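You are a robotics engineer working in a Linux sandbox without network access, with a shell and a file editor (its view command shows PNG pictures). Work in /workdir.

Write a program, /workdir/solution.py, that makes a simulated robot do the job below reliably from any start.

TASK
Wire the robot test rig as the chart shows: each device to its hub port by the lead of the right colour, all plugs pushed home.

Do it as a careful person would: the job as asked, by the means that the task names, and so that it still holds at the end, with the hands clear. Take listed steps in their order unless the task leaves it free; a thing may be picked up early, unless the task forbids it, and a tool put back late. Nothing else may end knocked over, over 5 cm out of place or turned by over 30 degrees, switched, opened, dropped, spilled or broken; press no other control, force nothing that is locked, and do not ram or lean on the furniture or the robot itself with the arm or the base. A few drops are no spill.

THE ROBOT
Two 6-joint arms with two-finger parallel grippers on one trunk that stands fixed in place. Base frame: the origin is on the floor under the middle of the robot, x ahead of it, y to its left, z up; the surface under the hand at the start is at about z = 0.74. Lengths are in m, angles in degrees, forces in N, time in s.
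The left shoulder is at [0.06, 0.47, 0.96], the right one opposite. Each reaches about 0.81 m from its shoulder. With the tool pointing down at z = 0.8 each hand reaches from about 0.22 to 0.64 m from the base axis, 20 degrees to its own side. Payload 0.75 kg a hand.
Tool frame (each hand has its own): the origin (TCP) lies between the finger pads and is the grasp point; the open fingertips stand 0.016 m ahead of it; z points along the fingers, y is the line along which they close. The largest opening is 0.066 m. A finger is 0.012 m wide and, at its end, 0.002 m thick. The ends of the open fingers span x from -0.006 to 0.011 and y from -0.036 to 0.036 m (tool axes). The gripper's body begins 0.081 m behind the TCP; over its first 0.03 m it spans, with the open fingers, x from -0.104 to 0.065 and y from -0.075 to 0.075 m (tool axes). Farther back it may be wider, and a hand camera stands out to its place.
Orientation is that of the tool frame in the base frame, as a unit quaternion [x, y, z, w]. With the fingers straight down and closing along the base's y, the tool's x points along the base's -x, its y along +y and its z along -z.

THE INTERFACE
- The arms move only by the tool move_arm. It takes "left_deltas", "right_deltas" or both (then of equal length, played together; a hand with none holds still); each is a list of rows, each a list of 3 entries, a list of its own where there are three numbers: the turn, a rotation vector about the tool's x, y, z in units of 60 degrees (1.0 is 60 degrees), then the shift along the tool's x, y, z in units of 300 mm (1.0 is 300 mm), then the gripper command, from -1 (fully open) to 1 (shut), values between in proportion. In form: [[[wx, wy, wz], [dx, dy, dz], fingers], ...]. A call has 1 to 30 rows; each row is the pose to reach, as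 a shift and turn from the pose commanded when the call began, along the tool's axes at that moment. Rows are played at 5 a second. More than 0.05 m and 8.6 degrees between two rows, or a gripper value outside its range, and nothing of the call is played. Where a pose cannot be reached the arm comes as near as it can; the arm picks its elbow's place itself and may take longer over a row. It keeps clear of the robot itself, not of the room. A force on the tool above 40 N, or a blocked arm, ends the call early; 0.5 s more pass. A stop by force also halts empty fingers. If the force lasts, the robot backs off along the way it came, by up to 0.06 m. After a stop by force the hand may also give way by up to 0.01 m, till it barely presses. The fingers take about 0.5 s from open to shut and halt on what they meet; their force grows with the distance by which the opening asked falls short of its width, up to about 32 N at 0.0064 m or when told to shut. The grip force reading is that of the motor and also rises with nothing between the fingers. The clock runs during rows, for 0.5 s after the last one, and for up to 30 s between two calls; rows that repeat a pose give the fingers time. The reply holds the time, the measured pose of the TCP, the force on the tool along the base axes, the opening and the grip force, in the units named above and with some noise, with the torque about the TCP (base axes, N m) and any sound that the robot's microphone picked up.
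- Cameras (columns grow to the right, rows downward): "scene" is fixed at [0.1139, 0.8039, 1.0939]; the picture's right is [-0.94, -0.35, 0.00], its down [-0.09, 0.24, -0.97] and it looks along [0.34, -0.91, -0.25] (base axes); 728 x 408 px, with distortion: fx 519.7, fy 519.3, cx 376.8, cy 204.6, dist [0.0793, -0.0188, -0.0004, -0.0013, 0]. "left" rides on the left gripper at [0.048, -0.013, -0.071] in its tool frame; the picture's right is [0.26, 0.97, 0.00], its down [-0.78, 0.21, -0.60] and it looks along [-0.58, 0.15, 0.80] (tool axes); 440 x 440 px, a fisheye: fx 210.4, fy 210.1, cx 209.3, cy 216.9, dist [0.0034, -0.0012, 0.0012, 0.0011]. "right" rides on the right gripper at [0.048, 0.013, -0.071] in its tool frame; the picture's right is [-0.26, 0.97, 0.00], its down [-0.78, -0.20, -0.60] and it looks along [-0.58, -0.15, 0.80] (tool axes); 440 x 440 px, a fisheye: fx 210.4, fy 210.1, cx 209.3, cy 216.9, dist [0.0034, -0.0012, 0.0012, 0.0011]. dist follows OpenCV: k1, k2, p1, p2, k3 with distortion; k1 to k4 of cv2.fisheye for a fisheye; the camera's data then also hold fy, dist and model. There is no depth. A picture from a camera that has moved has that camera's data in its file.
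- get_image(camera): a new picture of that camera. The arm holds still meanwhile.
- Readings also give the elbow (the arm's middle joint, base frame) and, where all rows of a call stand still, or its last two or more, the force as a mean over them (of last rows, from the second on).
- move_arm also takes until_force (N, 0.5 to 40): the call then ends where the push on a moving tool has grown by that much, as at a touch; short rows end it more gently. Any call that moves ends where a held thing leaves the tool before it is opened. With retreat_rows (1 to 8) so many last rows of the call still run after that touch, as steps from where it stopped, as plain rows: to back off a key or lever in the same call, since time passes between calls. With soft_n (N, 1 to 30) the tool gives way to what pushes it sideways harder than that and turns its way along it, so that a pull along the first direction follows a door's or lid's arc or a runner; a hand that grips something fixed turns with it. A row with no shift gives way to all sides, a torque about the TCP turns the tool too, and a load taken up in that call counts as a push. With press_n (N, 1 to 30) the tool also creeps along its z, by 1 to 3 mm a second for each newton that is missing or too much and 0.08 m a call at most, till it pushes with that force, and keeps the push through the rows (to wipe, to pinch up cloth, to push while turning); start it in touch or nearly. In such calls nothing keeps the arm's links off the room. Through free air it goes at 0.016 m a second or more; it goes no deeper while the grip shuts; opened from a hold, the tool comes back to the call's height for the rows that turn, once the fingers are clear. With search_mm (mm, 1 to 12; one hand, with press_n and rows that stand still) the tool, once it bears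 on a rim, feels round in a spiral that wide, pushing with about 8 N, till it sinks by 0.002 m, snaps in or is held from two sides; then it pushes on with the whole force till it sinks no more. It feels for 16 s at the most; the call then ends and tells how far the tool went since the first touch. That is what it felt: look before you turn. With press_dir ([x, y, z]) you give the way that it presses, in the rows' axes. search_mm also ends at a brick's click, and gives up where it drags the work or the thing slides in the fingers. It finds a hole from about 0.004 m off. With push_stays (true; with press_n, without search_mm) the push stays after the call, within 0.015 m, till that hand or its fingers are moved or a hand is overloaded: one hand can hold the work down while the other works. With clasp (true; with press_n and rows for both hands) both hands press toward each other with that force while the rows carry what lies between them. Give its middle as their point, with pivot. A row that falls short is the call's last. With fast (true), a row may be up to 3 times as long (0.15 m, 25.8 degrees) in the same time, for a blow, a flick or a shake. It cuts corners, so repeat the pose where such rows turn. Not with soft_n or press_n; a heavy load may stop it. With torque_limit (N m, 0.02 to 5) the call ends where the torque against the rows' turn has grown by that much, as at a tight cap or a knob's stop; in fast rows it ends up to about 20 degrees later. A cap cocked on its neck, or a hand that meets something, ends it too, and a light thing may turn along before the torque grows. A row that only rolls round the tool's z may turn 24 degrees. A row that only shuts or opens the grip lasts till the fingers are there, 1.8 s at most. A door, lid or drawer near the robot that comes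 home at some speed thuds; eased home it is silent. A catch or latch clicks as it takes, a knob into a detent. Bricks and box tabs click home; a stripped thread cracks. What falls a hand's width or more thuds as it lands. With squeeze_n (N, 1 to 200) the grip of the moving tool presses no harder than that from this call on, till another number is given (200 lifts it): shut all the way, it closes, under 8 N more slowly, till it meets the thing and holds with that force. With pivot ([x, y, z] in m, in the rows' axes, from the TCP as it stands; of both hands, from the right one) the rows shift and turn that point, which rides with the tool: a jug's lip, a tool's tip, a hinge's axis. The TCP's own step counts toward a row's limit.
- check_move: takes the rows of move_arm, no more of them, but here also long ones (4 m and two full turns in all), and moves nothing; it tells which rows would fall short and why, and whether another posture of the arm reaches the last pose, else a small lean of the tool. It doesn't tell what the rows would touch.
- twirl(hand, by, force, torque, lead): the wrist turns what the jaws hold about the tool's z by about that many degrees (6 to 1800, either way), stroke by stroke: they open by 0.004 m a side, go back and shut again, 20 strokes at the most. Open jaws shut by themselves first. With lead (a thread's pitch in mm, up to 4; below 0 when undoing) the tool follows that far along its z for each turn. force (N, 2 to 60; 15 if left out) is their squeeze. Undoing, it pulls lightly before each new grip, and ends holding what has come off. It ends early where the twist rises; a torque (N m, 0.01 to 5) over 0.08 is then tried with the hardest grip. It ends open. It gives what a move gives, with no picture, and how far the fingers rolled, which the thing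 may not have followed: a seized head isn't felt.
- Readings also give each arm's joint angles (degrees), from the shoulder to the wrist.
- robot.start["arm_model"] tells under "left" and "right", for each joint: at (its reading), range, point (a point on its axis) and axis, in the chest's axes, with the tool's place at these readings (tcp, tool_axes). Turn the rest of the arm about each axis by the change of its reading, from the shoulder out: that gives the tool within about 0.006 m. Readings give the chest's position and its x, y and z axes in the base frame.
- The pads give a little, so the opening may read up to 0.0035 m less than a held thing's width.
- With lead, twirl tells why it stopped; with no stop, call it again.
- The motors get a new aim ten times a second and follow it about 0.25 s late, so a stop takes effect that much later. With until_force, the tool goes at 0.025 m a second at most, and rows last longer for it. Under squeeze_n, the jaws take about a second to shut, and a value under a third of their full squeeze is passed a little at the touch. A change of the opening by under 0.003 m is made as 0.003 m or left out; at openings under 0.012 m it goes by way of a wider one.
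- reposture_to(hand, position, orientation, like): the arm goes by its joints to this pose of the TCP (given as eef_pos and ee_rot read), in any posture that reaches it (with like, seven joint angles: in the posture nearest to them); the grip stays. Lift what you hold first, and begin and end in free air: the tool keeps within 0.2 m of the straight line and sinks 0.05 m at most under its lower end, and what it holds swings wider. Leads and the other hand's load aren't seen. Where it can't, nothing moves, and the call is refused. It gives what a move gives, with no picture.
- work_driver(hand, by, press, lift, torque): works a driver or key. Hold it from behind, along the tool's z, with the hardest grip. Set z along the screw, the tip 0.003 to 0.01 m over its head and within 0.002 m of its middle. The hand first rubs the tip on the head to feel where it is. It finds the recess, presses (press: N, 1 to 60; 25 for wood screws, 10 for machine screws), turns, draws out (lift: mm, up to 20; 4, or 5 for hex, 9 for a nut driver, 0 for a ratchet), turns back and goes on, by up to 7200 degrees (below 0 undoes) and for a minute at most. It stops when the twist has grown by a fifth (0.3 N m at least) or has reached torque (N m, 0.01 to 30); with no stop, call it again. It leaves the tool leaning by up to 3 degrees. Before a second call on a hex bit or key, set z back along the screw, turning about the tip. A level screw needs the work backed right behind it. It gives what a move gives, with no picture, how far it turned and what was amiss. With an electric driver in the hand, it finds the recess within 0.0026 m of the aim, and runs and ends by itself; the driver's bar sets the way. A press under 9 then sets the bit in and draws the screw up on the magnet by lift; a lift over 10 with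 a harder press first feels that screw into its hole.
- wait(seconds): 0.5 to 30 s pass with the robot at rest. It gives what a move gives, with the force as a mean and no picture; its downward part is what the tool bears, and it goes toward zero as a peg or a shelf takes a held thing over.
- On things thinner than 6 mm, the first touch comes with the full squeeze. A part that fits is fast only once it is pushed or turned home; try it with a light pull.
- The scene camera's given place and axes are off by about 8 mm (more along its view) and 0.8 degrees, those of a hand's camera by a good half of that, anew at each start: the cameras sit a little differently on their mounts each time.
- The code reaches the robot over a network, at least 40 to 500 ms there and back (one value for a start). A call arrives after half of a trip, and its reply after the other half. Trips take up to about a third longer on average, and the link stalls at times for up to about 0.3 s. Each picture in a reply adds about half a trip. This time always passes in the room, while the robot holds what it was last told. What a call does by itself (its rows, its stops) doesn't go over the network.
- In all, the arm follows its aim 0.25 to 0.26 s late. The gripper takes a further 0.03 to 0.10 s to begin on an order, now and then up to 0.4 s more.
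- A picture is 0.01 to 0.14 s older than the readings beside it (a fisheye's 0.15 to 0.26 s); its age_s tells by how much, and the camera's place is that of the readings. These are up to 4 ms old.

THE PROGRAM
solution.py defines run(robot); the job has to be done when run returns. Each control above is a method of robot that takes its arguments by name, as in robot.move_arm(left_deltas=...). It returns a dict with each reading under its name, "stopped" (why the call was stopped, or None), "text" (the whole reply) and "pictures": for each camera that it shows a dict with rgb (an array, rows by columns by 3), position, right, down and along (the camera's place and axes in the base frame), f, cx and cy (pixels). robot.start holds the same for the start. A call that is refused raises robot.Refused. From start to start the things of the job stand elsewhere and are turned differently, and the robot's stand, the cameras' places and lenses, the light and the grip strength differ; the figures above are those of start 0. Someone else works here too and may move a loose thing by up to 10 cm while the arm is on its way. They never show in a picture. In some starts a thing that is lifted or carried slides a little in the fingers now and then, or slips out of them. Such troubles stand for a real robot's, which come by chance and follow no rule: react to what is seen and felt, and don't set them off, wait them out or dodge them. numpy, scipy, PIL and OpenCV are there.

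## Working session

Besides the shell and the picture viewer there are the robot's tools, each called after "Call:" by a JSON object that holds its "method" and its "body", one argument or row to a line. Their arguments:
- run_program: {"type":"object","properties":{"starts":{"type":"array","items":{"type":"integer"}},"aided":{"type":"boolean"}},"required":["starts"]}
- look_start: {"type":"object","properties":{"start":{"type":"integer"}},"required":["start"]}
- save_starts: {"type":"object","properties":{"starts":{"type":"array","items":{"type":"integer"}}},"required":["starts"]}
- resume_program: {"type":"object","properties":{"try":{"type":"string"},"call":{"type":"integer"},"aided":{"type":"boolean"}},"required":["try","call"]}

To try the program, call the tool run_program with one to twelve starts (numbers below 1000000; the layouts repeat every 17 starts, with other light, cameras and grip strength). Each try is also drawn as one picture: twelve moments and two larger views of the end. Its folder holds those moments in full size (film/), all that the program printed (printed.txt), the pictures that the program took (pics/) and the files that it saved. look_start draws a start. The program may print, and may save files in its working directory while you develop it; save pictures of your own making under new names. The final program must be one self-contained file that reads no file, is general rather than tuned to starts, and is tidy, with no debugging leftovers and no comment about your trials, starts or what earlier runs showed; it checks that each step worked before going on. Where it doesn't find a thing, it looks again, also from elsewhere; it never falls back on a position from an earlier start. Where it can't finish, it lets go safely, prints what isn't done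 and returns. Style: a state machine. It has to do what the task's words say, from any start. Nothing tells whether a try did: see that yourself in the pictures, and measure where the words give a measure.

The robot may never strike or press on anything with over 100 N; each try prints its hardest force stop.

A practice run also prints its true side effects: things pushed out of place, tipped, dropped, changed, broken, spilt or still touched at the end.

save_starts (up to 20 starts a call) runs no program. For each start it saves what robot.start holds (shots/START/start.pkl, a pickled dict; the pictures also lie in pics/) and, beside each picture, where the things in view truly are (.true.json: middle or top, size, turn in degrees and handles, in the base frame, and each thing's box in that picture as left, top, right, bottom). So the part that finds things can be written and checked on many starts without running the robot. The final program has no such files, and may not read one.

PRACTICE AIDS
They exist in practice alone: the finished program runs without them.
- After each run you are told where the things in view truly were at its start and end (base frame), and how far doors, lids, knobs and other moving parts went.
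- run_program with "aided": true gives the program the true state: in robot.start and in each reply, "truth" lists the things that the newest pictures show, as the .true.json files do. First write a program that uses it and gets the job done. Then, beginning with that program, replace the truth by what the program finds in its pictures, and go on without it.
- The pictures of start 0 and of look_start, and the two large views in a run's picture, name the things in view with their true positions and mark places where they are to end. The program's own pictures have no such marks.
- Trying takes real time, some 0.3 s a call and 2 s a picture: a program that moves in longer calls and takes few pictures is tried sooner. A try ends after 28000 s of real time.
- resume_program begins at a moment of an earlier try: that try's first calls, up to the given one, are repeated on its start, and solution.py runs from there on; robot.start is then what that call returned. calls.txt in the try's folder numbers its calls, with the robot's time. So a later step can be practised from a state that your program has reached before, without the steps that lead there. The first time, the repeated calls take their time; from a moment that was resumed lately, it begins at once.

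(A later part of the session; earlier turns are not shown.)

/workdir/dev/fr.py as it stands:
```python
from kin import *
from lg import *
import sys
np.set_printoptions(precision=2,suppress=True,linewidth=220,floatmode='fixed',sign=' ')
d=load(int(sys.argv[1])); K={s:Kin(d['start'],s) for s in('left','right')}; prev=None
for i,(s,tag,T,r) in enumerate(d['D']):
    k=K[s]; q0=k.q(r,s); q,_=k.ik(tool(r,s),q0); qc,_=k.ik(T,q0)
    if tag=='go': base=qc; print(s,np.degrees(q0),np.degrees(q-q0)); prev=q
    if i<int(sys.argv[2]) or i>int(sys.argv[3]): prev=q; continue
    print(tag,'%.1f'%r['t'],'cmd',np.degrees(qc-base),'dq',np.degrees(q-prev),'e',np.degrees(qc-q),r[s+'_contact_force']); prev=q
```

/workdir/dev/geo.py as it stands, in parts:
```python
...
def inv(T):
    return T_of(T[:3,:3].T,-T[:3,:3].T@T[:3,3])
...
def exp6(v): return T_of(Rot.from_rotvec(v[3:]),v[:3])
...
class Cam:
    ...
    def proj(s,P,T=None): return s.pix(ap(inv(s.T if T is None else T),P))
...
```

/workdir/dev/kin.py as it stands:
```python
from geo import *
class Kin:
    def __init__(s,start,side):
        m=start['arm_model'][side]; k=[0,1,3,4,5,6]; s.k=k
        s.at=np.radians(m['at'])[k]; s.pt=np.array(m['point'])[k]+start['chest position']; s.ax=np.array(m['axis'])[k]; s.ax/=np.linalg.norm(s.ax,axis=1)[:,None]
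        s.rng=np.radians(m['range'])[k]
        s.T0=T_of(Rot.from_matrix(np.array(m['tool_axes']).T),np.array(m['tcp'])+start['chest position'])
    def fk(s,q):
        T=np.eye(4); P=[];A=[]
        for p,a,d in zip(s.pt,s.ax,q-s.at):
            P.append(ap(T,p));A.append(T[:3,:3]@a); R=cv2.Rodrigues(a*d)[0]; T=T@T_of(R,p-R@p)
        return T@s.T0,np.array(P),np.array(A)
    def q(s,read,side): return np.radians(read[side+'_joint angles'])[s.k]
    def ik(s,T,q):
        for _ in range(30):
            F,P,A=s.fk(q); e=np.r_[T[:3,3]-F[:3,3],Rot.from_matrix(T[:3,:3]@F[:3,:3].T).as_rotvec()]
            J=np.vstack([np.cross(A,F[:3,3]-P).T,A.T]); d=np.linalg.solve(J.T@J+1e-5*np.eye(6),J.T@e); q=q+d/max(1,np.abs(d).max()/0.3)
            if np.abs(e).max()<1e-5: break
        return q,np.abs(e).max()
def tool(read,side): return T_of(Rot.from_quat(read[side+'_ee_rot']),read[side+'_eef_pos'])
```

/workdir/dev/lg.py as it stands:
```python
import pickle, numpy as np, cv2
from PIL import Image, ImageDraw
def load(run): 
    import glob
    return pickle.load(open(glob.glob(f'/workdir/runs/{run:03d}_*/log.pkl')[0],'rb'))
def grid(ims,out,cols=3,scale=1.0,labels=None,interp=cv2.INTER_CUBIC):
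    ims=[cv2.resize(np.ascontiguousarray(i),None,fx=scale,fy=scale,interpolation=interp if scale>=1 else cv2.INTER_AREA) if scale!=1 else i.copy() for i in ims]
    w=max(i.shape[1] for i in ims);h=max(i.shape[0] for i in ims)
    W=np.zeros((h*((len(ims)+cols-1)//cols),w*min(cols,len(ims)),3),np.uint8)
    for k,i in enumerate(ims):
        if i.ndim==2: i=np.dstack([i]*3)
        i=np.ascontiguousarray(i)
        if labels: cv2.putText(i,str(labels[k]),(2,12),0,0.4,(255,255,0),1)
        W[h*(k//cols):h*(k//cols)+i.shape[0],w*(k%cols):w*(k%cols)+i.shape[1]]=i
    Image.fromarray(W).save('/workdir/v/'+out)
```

```bash
cd /workdir/dev; python3 fr.py 7 0 56
```

```text
left [  26.90   18.30  111.10    0.30   49.80   26.70] [ 0.06  0.11 -0.07 -0.08  0.10  0.07]
go 5.0 cmd [ 0.00  0.00  0.00  0.00  0.00  0.00] dq [ 0.00  0.00  0.00  0.00  0.00  0.00] e [-0.39  0.33  0.84 -0.19 -0.46 -0.26] [0.4, -1.8, 2.4]
wait 6.2 cmd [ 0.00  0.00 -0.00 -0.00  0.00  0.00] dq [-0.01 -0.03  0.30  0.07 -0.42 -0.05] e [-0.38  0.36  0.55 -0.26 -0.03 -0.21] [0.3, -1.2, 1.4]
wait 7.9 cmd [ 0.00  0.00 -0.00 -0.00  0.00  0.00] dq [ 0.02  0.06 -0.03 -0.07  0.12  0.06] e [-0.40  0.30  0.58 -0.20 -0.16 -0.28] [0.7, 0.3, 1.4]
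wait 10.6 cmd [ 0.00  0.00 -0.00 -0.00  0.00  0.00] dq [-0.03 -0.02  0.15  0.00 -0.14 -0.03] e [-0.38  0.31  0.42 -0.20 -0.02 -0.25] [0.3, 0.2, 0.8]
wait 16.4 cmd [ 0.00  0.00 -0.00 -0.00  0.00  0.00] dq [-0.00  0.10  0.04 -0.07  0.02  0.04] e [-0.38  0.22  0.39 -0.13 -0.04 -0.29] [0.0, 0.5, 1.2]
ramp 17.3 cmd [ 0.25  0.25 -0.25  0.25  0.25  0.25] dq [-0.06 -0.02  0.09  0.41  0.04 -0.21] e [-0.07  0.49  0.05 -0.29  0.17  0.17] [-1.4, 0.8, 0.2]
ramp 18.2 cmd [ 0.50  0.50 -0.50  0.50  0.50  0.50] dq [ 0.12 -0.01  0.01  0.40  0.10 -0.02] e [ 0.06  0.74 -0.21 -0.44  0.33  0.44] [-2.4, 2.4, 1.1]
ramp 19.2 cmd [ 0.75  0.75 -0.75  0.75  0.75  0.75] dq [ 0.34  0.44 -0.21  0.01  0.53  0.68] e [-0.03  0.55 -0.25 -0.20  0.05  0.01] [-4.0, 2.5, -0.4]
ramp 20.1 cmd [ 1.00  1.00 -1.00  1.00  1.00  1.00] dq [ 0.30  0.26 -0.38  0.27  0.52  0.24] e [-0.07  0.54 -0.12 -0.22 -0.22  0.02] [-3.8, 2.1, 0.0]
ramp 21.0 cmd [ 1.25  1.25 -1.25  1.25  1.25  1.25] dq [ 0.09  0.11 -0.01  0.07  0.00  0.04] e [ 0.09  0.68 -0.36 -0.04  0.03  0.23] [-4.3, 2.5, 0.6]
ramp 22.0 cmd [ 1.50  1.50 -1.50  1.50  1.50  1.50] dq [ 0.18  0.07 -0.05  0.67 -0.03  0.09] e [ 0.16  0.86 -0.55 -0.46  0.30  0.39] [-2.6, 1.7, 0.3]
ramp 23.1 cmd [ 1.75  1.75 -1.75  1.75  1.75  1.75] dq [ 0.21  0.40 -0.38  0.28  0.38  0.15] e [ 0.20  0.71 -0.42 -0.49  0.17  0.49] [-4.9, 2.6, 0.8]
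ramp 24.1 cmd [ 2.00  2.00 -2.00  2.00  2.00  2.00] dq [ 0.38  0.12 -0.03  0.08 -0.00  0.33] e [ 0.07  0.84 -0.64 -0.32  0.42  0.41] [-3.6, 3.1, -0.1]
ramp 25.0 cmd [ 1.75  1.75 -1.75  1.75  1.75  1.75] dq [-0.09  0.06 -0.05 -0.00 -0.01  0.03] e [-0.09  0.53 -0.34 -0.57  0.18  0.13] [-4.3, 2.4, 1.0]
ramp 25.9 cmd [ 1.50  1.50 -1.50  1.50  1.50  1.50] dq [-0.31 -0.03  0.02 -0.08 -0.08 -0.26] e [-0.03  0.31 -0.11 -0.74  0.01  0.14] [-1.8, 1.1, 1.3]
ramp 26.9 cmd [ 1.25  1.25 -1.25  1.25  1.25  1.25] dq [-0.17  0.10 -0.19 -0.41  0.26 -0.37] e [-0.11 -0.04  0.33 -0.58 -0.50  0.26] [-1.6, 1.0, 0.0]
ramp 27.8 cmd [ 1.00  1.00 -1.00  1.00  1.00  1.00] dq [-0.33 -0.05  0.13 -0.01 -0.33 -0.21] e [-0.03 -0.24  0.45 -0.83 -0.42  0.22] [2.0, -1.0, 0.0]
ramp 28.7 cmd [ 0.75  0.75 -0.75  0.75  0.75  0.75] dq [-0.15 -0.02  0.24 -0.54 -0.52 -0.27] e [-0.13 -0.47  0.46 -0.54 -0.15  0.24] [2.5, -1.8, 0.4]
ramp 29.6 cmd [ 0.50  0.50 -0.50  0.50  0.50  0.50] dq [-0.35  0.03  0.03  0.06  0.05 -0.38] e [-0.04 -0.75  0.68 -0.85 -0.45  0.38] [3.6, -2.3, -0.6]
ramp 30.6 cmd [ 0.25  0.25 -0.25  0.25  0.25  0.25] dq [-0.24 -0.09  0.25 -0.41 -0.25 -0.21] e [-0.04 -0.91  0.68 -0.69 -0.44  0.34] [4.7, -2.3, -1.1]
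ramp 31.5 cmd [ 0.00 -0.00  0.00 -0.00 -0.00  0.00] dq [-0.35  0.02  0.39 -0.07 -0.51 -0.20] e [ 0.06 -1.18  0.55 -0.88 -0.18  0.29] [4.0, -2.8, -0.7]
ramp 32.4 cmd [-0.25 -0.25  0.25 -0.25 -0.25 -0.25] dq [-0.09 -0.24  0.53 -0.40 -0.65 -0.18] e [-0.10 -1.19  0.27 -0.72  0.21  0.22] [4.4, -2.5, -1.9]
ramp 33.4 cmd [-0.50 -0.50  0.50 -0.50 -0.50 -0.50] dq [-0.39 -0.21  0.17 -0.01  0.04 -0.50] e [ 0.04 -1.24  0.34 -0.97 -0.07  0.47] [5.9, -3.4, -2.3]
ramp 34.3 cmd [-0.75 -0.75  0.75 -0.75 -0.75 -0.75] dq [-0.17 -0.39  0.41 -0.40 -0.38 -0.24] e [-0.04 -1.09  0.19 -0.82  0.05  0.46] [4.2, -2.1, -1.5]
ramp 35.2 cmd [-1.00 -1.00  1.00 -1.00 -1.00 -1.00] dq [-0.33 -0.05  0.00 -0.00  0.05 -0.33] e [ 0.04 -1.30  0.43 -1.06 -0.24  0.54] [3.4, -2.4, -1.9]
ramp 36.2 cmd [-1.25 -1.25  1.25 -1.25 -1.25 -1.25] dq [-0.17 -0.32  0.30 -0.46 -0.46 -0.20] e [-0.04 -1.23  0.38 -0.85 -0.03  0.50] [4.8, -3.7, -1.9]
ramp 37.1 cmd [-1.50 -1.50  1.50 -1.50 -1.50 -1.50] dq [-0.09 -0.41  0.33 -0.54 -0.24  0.04] e [-0.20 -1.08  0.30 -0.56 -0.04  0.21] [4.7, -2.1, -2.1]
ramp 38.0 cmd [-1.75 -1.75  1.75 -1.75 -1.75 -1.75] dq [-0.34 -0.20  0.11  0.08 -0.06 -0.05] e [-0.11 -1.13  0.45 -0.89 -0.23  0.01] [4.3, -2.9, -1.5]
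ramp 39.0 cmd [-2.00 -2.00  2.00 -2.00 -2.00 -2.00] dq [-0.27 -0.31  0.45 -0.25 -0.56 -0.56] e [-0.08 -1.06  0.25 -0.89  0.08  0.32] [5.2, -2.3, -1.8]
ramp 40.1 cmd [-1.75 -1.75  1.75 -1.75 -1.75 -1.75] dq [ 0.09  0.05 -0.12 -0.01  0.32 -0.02] e [ 0.08 -0.87  0.12 -0.63  0.01  0.59] [-0.1, -0.5, -1.9]
ramp 41.0 cmd [-1.50 -1.50  1.50 -1.50 -1.50 -1.50] dq [ 0.27 -0.12  0.17  0.20  0.01  0.26] e [ 0.06 -0.50 -0.30 -0.57  0.24  0.59] [0.2, 0.0, -1.6]
ramp 41.9 cmd [-1.25 -1.25  1.25 -1.25 -1.25 -1.25] dq [ 0.27  0.09 -0.18 -0.02  0.35  0.85] e [ 0.03 -0.34 -0.37 -0.31  0.14 -0.02] [-2.3, 1.3, -1.4]
ramp 42.9 cmd [-1.00 -1.00  1.00 -1.00 -1.00 -1.00] dq [ 0.31 -0.07  0.01 -0.00  0.06  0.20] e [-0.03 -0.02 -0.64 -0.06  0.33  0.03] [-1.9, 1.1, -0.7]
ramp 43.8 cmd [-0.75 -0.75  0.75 -0.75 -0.75 -0.75] dq [ 0.16 -0.02 -0.51  0.41  0.63 -0.12] e [ 0.06  0.24 -0.38 -0.22 -0.05  0.40] [-3.9, 1.5, -0.3]
ramp 44.7 cmd [-0.50 -0.50  0.50 -0.50 -0.50 -0.50] dq [ 0.06  0.00 -0.38  0.34  0.38  0.18] e [ 0.25  0.49 -0.24 -0.31 -0.18  0.47] [-4.2, 2.4, -0.4]
ramp 45.7 cmd [-0.25 -0.25  0.25 -0.25 -0.25 -0.25] dq [ 0.39  0.02 -0.04 -0.07 -0.09  0.44] e [ 0.10  0.72 -0.46  0.01  0.16  0.28] [-2.3, 1.6, -0.3]
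ramp 46.6 cmd [ 0.00 -0.00  0.00 -0.00 -0.00  0.00] dq [ 0.25  0.33 -0.44  0.40  0.48 -0.01] e [ 0.11  0.64 -0.26 -0.14 -0.07  0.54] [-4.5, 2.8, 0.6]
rand 47.9 cmd [ 0.68 -1.15 -2.30 -2.42  1.57  2.06] dq [ 0.53  0.04 -2.22 -1.79  1.74  1.88] e [ 0.26 -0.55 -0.34 -0.77 -0.24  0.73] [-1.6, 1.0, -1.8]
rand 49.4 cmd [ 0.53  1.15  0.22  2.18  1.58 -2.49] dq [ 0.18  0.77  1.87  4.02 -0.22 -3.73] e [-0.07  0.98  0.30 -0.19 -0.01 -0.09] [1.8, 0.2, 2.8]
rand 50.6 cmd [ 1.79 -2.33  1.15 -1.62  1.82  0.21] dq [ 0.94 -1.46  0.88 -3.22  0.15  1.73] e [ 0.25 -1.05  0.36 -0.77  0.09  0.87] [4.5, -2.5, -2.1]
rand 51.9 cmd [-1.00 -0.39 -2.36 -1.88  0.85  0.74] dq [-2.50  0.08 -2.59 -0.58 -0.47  1.05] e [-0.04  0.82 -0.55 -0.45 -0.41  0.35] [-5.3, 2.3, 0.4]
rand 53.6 cmd [ 0.58 -0.58  2.49  2.40  0.93  0.75] dq [ 1.33  0.13  3.57  4.01 -0.13  0.26] e [ 0.21  0.49  0.72 -0.17 -0.21  0.10] [1.0, -0.3, 1.1]
rand 55.1 cmd [ 0.94 -0.56 -1.82  1.11  0.13 -0.95] dq [ 0.45  0.01 -3.26 -1.12 -0.68 -1.78] e [ 0.12  0.51 -0.33 -0.35 -0.33  0.18] [-3.8, 2.0, -0.1]
rand 56.9 cmd [-0.07  1.95  2.17 -0.71  0.36 -0.89] dq [-0.69  2.29  3.30 -1.78 -0.32 -0.13] e [-0.20  0.72  0.36 -0.39  0.22  0.37] [0.6, -0.3, 2.8]
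rand 58.6 cmd [ 0.47 -0.81 -0.54  1.95 -1.36  0.62] dq [ 0.18 -0.79 -1.90  2.77 -1.15  1.32] e [ 0.16 -1.24 -0.45 -0.50 -0.35  0.55] [-0.9, -0.2, -2.9]
rand 60.5 cmd [-2.08  1.66  1.44 -1.30  1.88 -2.21] dq [-2.31  0.56  0.77 -3.06  3.07 -2.82] e [-0.08  0.67  0.76 -0.69 -0.18  0.54] [0.9, 1.3, 1.2]
rand 62.3 cmd [-0.82 -1.75 -0.25  1.48 -1.35 -2.24] dq [ 1.13 -1.53 -0.48  2.43 -3.11  0.23] e [ 0.05 -1.21 -0.45 -0.34 -0.29  0.28] [-0.4, -0.3, -2.0]
rand 63.4 cmd [-0.48 -1.51 -2.05  0.40 -1.01  0.86] dq [ 0.27 -0.09 -1.77 -1.07  0.03  2.81] e [ 0.13 -0.87 -0.47 -0.35  0.02  0.57] [-1.6, 0.5, -2.8]
rand 65.1 cmd [-1.50  2.21 -0.67 -1.97  0.65  2.14] dq [-0.68  2.01  0.38 -2.08  1.87  1.47] e [-0.22  0.83  0.52 -0.64 -0.20  0.38] [0.3, -0.5, 1.2]
rand 66.3 cmd [-0.30  2.27 -0.00 -0.37  0.60  2.48] dq [ 0.92  0.20  0.82  1.24 -0.20  0.35] e [ 0.07  0.70  0.38 -0.28 -0.05  0.37] [0.1, -0.2, 1.2]
rand 67.7 cmd [ 2.24 -0.20  1.29 -0.01  0.15  1.43] dq [ 2.46 -0.32  0.90  0.46 -0.23 -0.82] e [ 0.15 -1.45  0.76 -0.37 -0.27  0.14] [4.5, -2.0, -2.1]
rand 68.8 cmd [-0.43  1.17  1.06  2.16 -1.93  1.15] dq [-2.40 -0.07  0.28  1.93 -2.11 -0.39] e [-0.12 -0.01  0.25 -0.13 -0.23  0.25] [0.9, -0.7, 0.0]
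rand 69.9 cmd [ 2.14  2.34 -2.43  1.82  2.41  2.29] dq [ 2.33  0.22 -2.52 -0.22  3.74  1.19] e [ 0.11  0.94 -0.71 -0.26  0.36  0.20] [-4.4, 2.3, 0.5]
rand 71.5 cmd [-1.76  2.36  1.95  1.61 -0.10 -1.34] dq [-3.72  0.19  3.33  0.23 -2.13 -3.61] e [-0.07  0.77  0.33 -0.69 -0.02  0.18] [1.2, -0.7, 1.1]
rand 73.0 cmd [ 1.51  2.12 -1.17  0.19 -0.29  2.16] dq [ 2.93  0.09 -2.58 -1.40  0.17  3.08] e [ 0.27  0.43 -0.20 -0.71 -0.37  0.59] [-3.6, 2.7, -0.3]
rand 74.5 cmd [-2.30  1.16  0.57 -2.36  1.10 -2.42] dq [-3.32 -0.07  1.13 -2.68  0.76 -3.96] e [-0.22 -0.45  0.41 -0.59  0.26 -0.02] [4.8, -1.4, -0.9]
rand 75.8 cmd [ 1.29  0.06  2.15 -2.17  1.71 -2.17] dq [ 3.23 -0.53  1.69 -0.01  0.57 -0.08] e [ 0.13 -1.02  0.30 -0.39  0.29  0.32] [4.3, -1.9, -2.5]
left [51.20 54.80 44.60 -0.10 80.50 50.80] [ 0.03  0.16 -0.19 -0.03  0.19  0.05]
right [  26.40   18.10  112.40    0.60   49.80   26.00] [-0.09 -0.05  0.02  0.03 -0.07 -0.15]
right [ 51.20  55.40  43.80   0.50  80.80  51.10] [ 0.03 -0.05  0.12  0.02 -0.09 -0.00]
```

```bash
cd /workdir/dev
python3 -c "
from lg import *
L=load(6)['log']
ims=[]
for i in(0,3):
    im=(255*(L[i]['pic']['rgb']/255.)**0.55).astype(np.uint8)[150:430]; im=cv2.resize(im,None,fx=3,fy=3,interpolation=cv2.INTER_CUBIC); ims.append(im)
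print([l['read']['left_gripper_width'] for l in L[:5]])
grid(ims,'a.png',1,1)
"
```

```text
[0.066, 0.0499, 0.033, 0.0161, 0.0]
```

View /workdir/v/a.png

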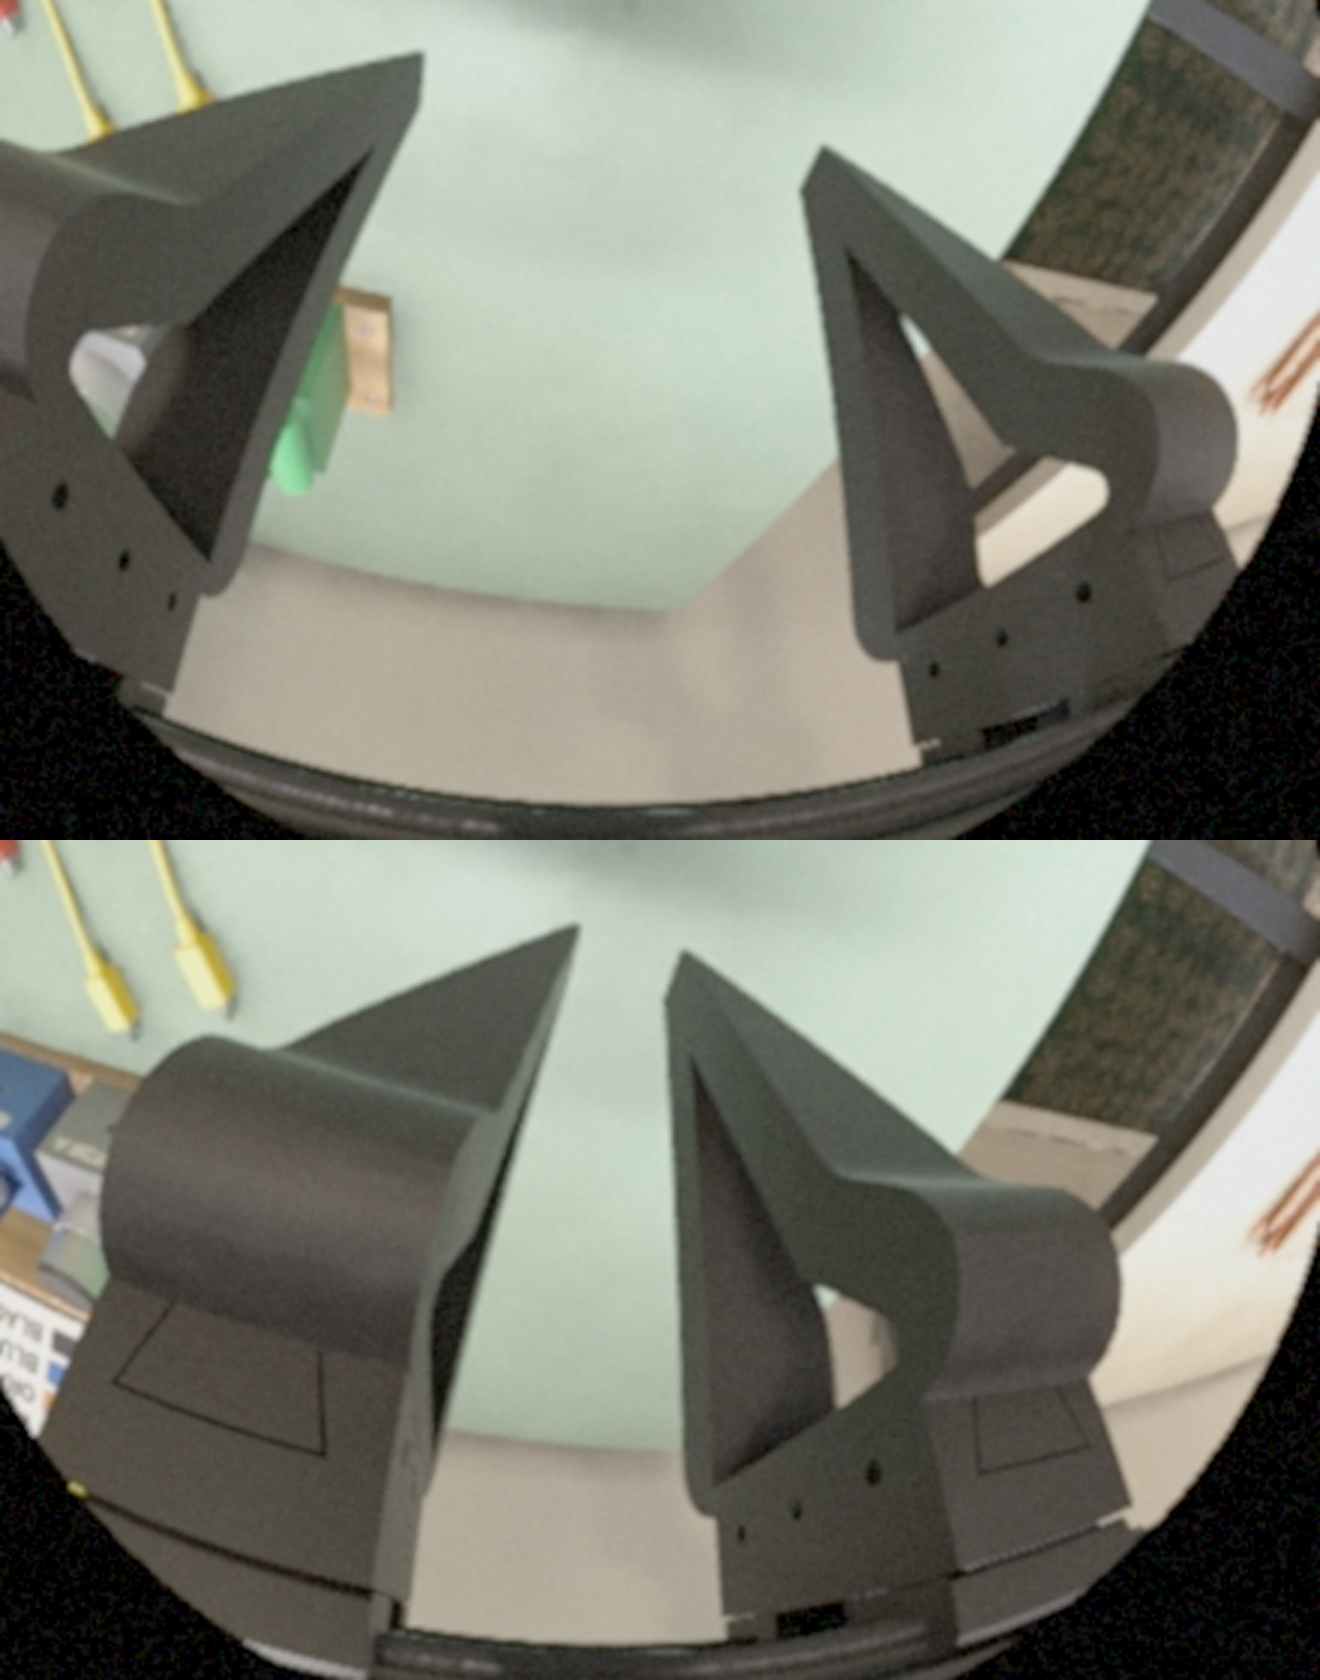

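```bash
cd /workdir/dev; cat > fing.py <<'EOF'
from kin import *
from lg import *
from scipy.optimize import least_squares
from scipy.ndimage import map_coordinates
np.set_printoptions(precision=2,suppress=True,linewidth=200)
d=load(6); L=d['log']; st=d['start']
nom={s:inv(tool(st,s))@Cam(st['pictures'][s]).T for s in('left','right')}
c=Cam(L[0]['pic']); M=nom['left']@exp6(np.r_[0.0001,-0.0012,-0.0041,np.radians([.16,.2,.11])])
print(nom['left'],nom['right'])
def tri(obs):
    f=lambda p: np.concatenate([c.proj([p[0],s*(p[1]+w/2),p[2]],M)-((np.array([u,v])+.5)/3-.5+[0,150]) for s,w,u,v in obs])
    r=least_squares(f,[0,0.005,0],x_scale=1e-3); return r.x*1000,np.abs(r.fun).max().round(1)
a,b=.066,.0161
for n,o in dict(tiprear=[(-1,a,423,52),(1,a,824,146),(-1,b,580,85),(1,b,684,110)],tipfront=[(-1,a,420,100),(1,a,802,190),(1,b,666,160)],
  frontbase=[(-1,a,237,570),(1,a,857,640),(1,b,686,640)],knee_in=[(-1,a,190,205),(1,a,1030,357),(-1,b,495,272),(1,b,835,335)],
  knee_out=[(-1,a,60,152),(1,a,1115,352),(-1,b,278,208),(1,b,975,338)],neck_in=[(-1,a,35,400),(1,a,1135,532),(-1,b,412,530),(1,b,925,558)],
  neck_out=[(1,a,1215,510),(-1,b,110,443),(1,b,1090,540)],bump_in=[(-1,a,50,240),(1,a,1152,420),(-1,b,455,340),(1,b,950,400)],bump_out=[(1,a,1230,400),(-1,b,125,280),(1,b,1110,390)],
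  base_out=[(-1,b,42,600),(1,b,1130,665)],base_front=[(1,a,920,750),(-1,a,172,692),(1,b,725,780)]).items(): print(n,tri(o))
EOF
python3 fing.py
```

```text
[[ 0.26 -0.78 -0.58  0.05]
 [ 0.97  0.21  0.15 -0.01]
 [ 0.   -0.6   0.8  -0.07]
 [ 0.    0.    0.    1.  ]] [[-0.26 -0.78 -0.58  0.05]
 [ 0.97 -0.2  -0.15  0.01]
 [ 0.   -0.6   0.8  -0.07]
 [ 0.    0.    0.    1.  ]]
tiprear (array([ 4.75,  1.96, 21.05]), np.float64(3.5))
tipfront (array([-5.69,  2.11, 21.89]), np.float64(3.5))
frontbase (array([-31.12,   8.74, -52.96]), np.float64(3.0))
knee_in (array([ 16.05,   7.78, -37.64]), np.float64(6.7))
knee_out (array([ 15.17,  27.56, -34.52]), np.float64(4.0))
neck_in (array([ 17.24,   9.15, -60.01]), np.float64(5.1))
neck_out (array([ 16.22,  28.97, -59.93]), np.float64(1.5))
bump_in (array([ 24.96,   8.52, -52.41]), np.float64(7.9))
bump_out (array([ 23.23,  29.95, -50.9 ]), np.float64(8.3))
base_out (array([ 14.81,  29.81, -71.3 ]), np.float64(1.8))
base_front (array([-21.29,   8.78, -72.27]), np.float64(3.0))
```

```bash
cd /workdir/dev; cat > fing2.py <<'EOF'
from kin import *
from lg import *
from scipy.optimize import least_squares
np.set_printoptions(precision=2,suppress=True,linewidth=200)
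for run,side,ix,m in((6,'left',range(5),np.r_[0.0001,-0.0012,-0.0041,np.radians([.16,.2,.11])]),(4,'right',range(22,27),np.r_[0.0032,-0.0018,-0.0042,np.radians([-.16,.07,-.02])])):
    d=load(run); L=d['log']; st=d['start']; M=inv(tool(st,side))@Cam(st['pictures'][side]).T@exp6(m)
    ims=[]
    for i in ix:
        c=Cam(L[i]['pic']); w=L[i]['read'][side+'_gripper_width']
        # rectify onto the plane z=0.016
        g=np.stack(np.meshgrid(np.arange(-50,50,.1),np.arange(14,-12,-.1),[16]),-1)[:,:,0][...,[1,0,2]]/1000
        im=cv2.remap(c.rgb,c.proj(g,M).astype(np.float32),None,cv2.INTER_CUBIC); im=(255*(im/255.)**.6).astype(np.uint8)
        for s in(-1,1):
            for x in(6,-6): cv2.circle(im,(int((s*w*500+50)*10),int((14-x)*10)),2,(255,0,0),-1)
        ims.append(im[20:230])
    grid(ims,side+'.png',1,0.75)
a=np.array(Image.open('/workdir/v/left.png'));b=np.array(Image.open('/workdir/v/right.png')); grid([a,b],'a.png',2)
EOF
python3 fing2.py
```

```text
(no output)
```

View /workdir/v/a.png

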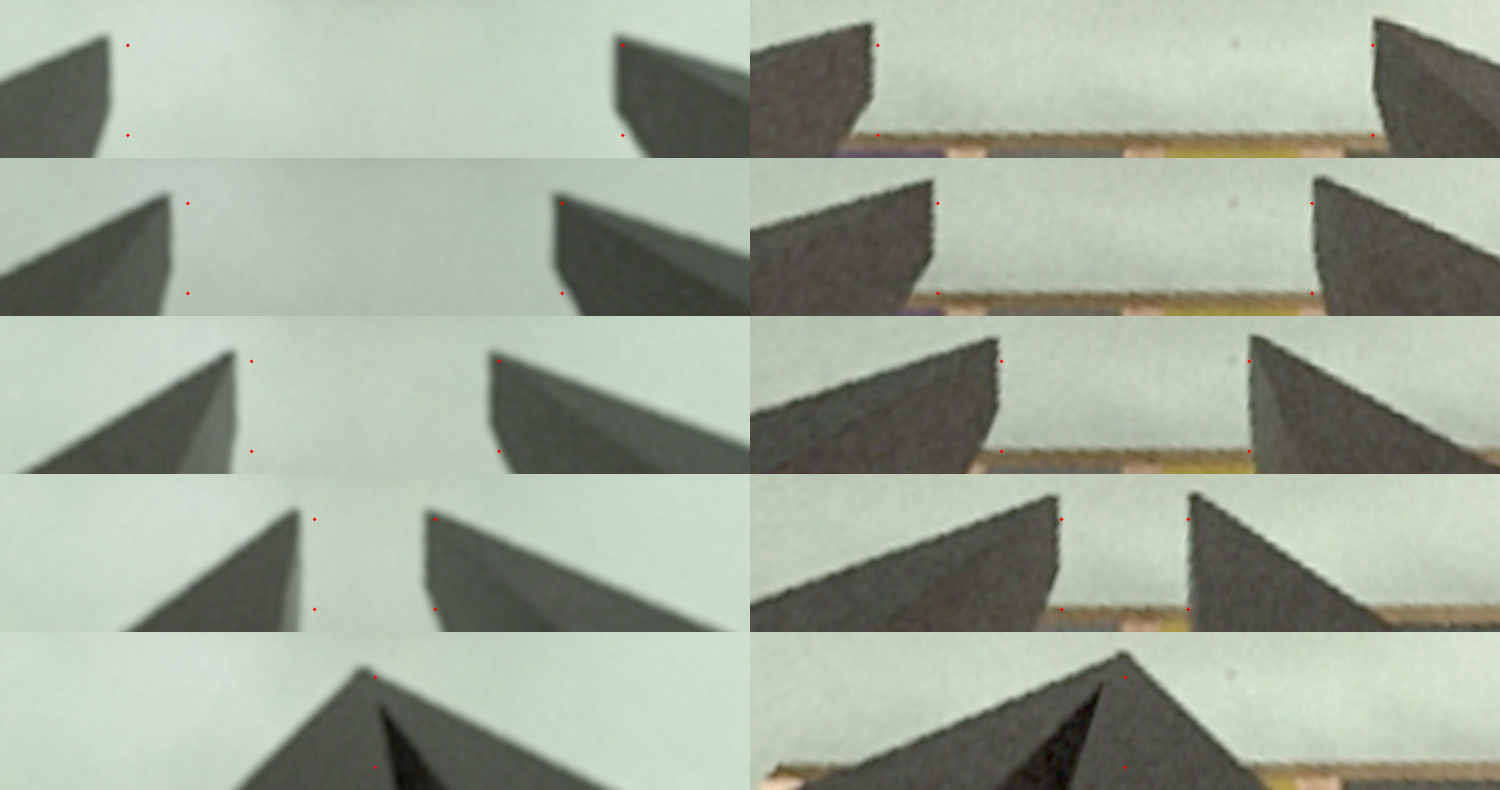

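```bash
cd /workdir/dev; cat > stiff.py <<'EOF'
from kin import *
from lg import *
np.set_printoptions(precision=2,suppress=True,linewidth=220)
d=load(7)
for side in('left','right'):
    k=Kin(d['start'],side); E=[];TAU=[];Q=[]
    for s,tag,T,r in d['D']:
        if s!=side: continue
        q0=k.q(r,s); q,_=k.ik(tool(r,s),q0); qc,_=k.ik(T,q0); F,P,A=k.fk(q); J=np.vstack([np.cross(A,F[:3,3]-P).T,A.T])
        E.append(np.degrees(qc-q)); TAU.append(J.T@np.r_[r[s+'_contact_force'],r[s+'_torque']]); Q.append(np.degrees(q[1]))
    E=np.array(E);TAU=np.array(TAU);Q=np.array(Q)
    for m in(Q<35,Q>35):
      for j in range(6):
        a,b=np.polyfit(E[m,j],TAU[m,j],1); print(side,j,'Nm/deg %.2f'%a,'off %.2f'%b,'corr %.2f'%np.corrcoef(E[m,j],TAU[m,j])[0,1],'e pct',np.percentile(E[m,j],[5,25,75,95]),'tau',np.percentile(TAU[m,j],[5,95]))
EOF
python3 stiff.py
```

```text
left 0 Nm/deg -0.11 off -0.01 corr -0.10 e pct [-0.38 -0.09  0.1   0.25] tau [-0.35  0.29]
left 1 Nm/deg -0.15 off 0.06 corr -0.22 e pct [-1.24 -0.91  0.64  0.84] tau [-0.7   0.85]
left 2 Nm/deg -2.57 off 0.24 corr -0.84 e pct [-0.57 -0.34  0.42  0.73] tau [-1.78  1.86]
left 3 Nm/deg -0.16 off -0.07 corr -0.42 e pct [-0.89 -0.69 -0.26 -0.12] tau [-0.16  0.16]
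left 4 Nm/deg 0.34 off -0.01 corr 0.11 e pct [-0.45 -0.23  0.14  0.33] tau [-1.09  0.95]
left 5 Nm/deg -0.02 off 0.01 corr -0.14 e pct [-0.25  0.14  0.46  0.59] tau [-0.04  0.05]
left 0 Nm/deg -0.31 off 0.03 corr -0.13 e pct [-0.17 -0.09  0.09  0.19] tau [-0.44  0.46]
left 1 Nm/deg 0.06 off 0.44 corr 0.06 e pct [-2.49 -2.07  0.06  0.5 ] tau [-1.08  1.71]
left 2 Nm/deg -2.04 off 1.43 corr -0.45 e pct [-0.04  0.3   0.83  1.21] tau [-2.24  2.68]
left 3 Nm/deg -0.11 off 0.02 corr -0.19 e pct [-0.13  0.03  0.26  0.53] tau [-0.18  0.15]
left 4 Nm/deg -0.93 off -0.34 corr -0.18 e pct [-0.9  -0.63 -0.31  0.01] tau [-1.91  2.1 ]
left 5 Nm/deg -0.04 off 0.00 corr -0.46 e pct [-0.29 -0.2   0.26  0.44] tau [-0.04  0.04]
right 0 Nm/deg -0.08 off 0.04 corr -0.08 e pct [-0.24 -0.16  0.12  0.2 ] tau [-0.21  0.27]
right 1 Nm/deg -0.47 off 0.12 corr -0.63 e pct [-1.43 -1.3   0.61  0.78] tau [-0.72  1.21]
right 2 Nm/deg -2.34 off -0.03 corr -0.90 e pct [-0.66 -0.49  0.32  0.52] tau [-1.42  1.73]
right 3 Nm/deg -0.14 off -0.09 corr -0.39 e pct [-1.   -0.9  -0.6  -0.42] tau [-0.13  0.09]
right 4 Nm/deg 0.02 off 0.10 corr 0.01 e pct [-0.67 -0.31  0.13  0.38] tau [-0.85  1.04]
right 5 Nm/deg -0.07 off 0.03 corr -0.49 e pct [0.22 0.36 0.62 0.81] tau [-0.05  0.03]
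right 0 Nm/deg -0.42 off -0.09 corr -0.20 e pct [-0.21 -0.09  0.12  0.14] tau [-0.5   0.27]
right 1 Nm/deg -0.35 off 0.01 corr -0.29 e pct [-2.   -1.47  0.15  0.54] tau [-1.34  1.74]
right 2 Nm/deg -0.97 off 0.42 corr -0.33 e pct [-0.63 -0.17  0.59  0.84] tau [-1.96  2.63]
right 3 Nm/deg -0.21 off -0.05 corr -0.40 e pct [-0.44 -0.32 -0.04  0.16] tau [-0.18  0.13]
right 4 Nm/deg -1.12 off -0.11 corr -0.36 e pct [-0.85 -0.5  -0.02  0.38] tau [-1.46  2.02]
right 5 Nm/deg -0.02 off 0.01 corr -0.18 e pct [-0.39 -0.16  0.22  0.32] tau [-0.04  0.05]
```

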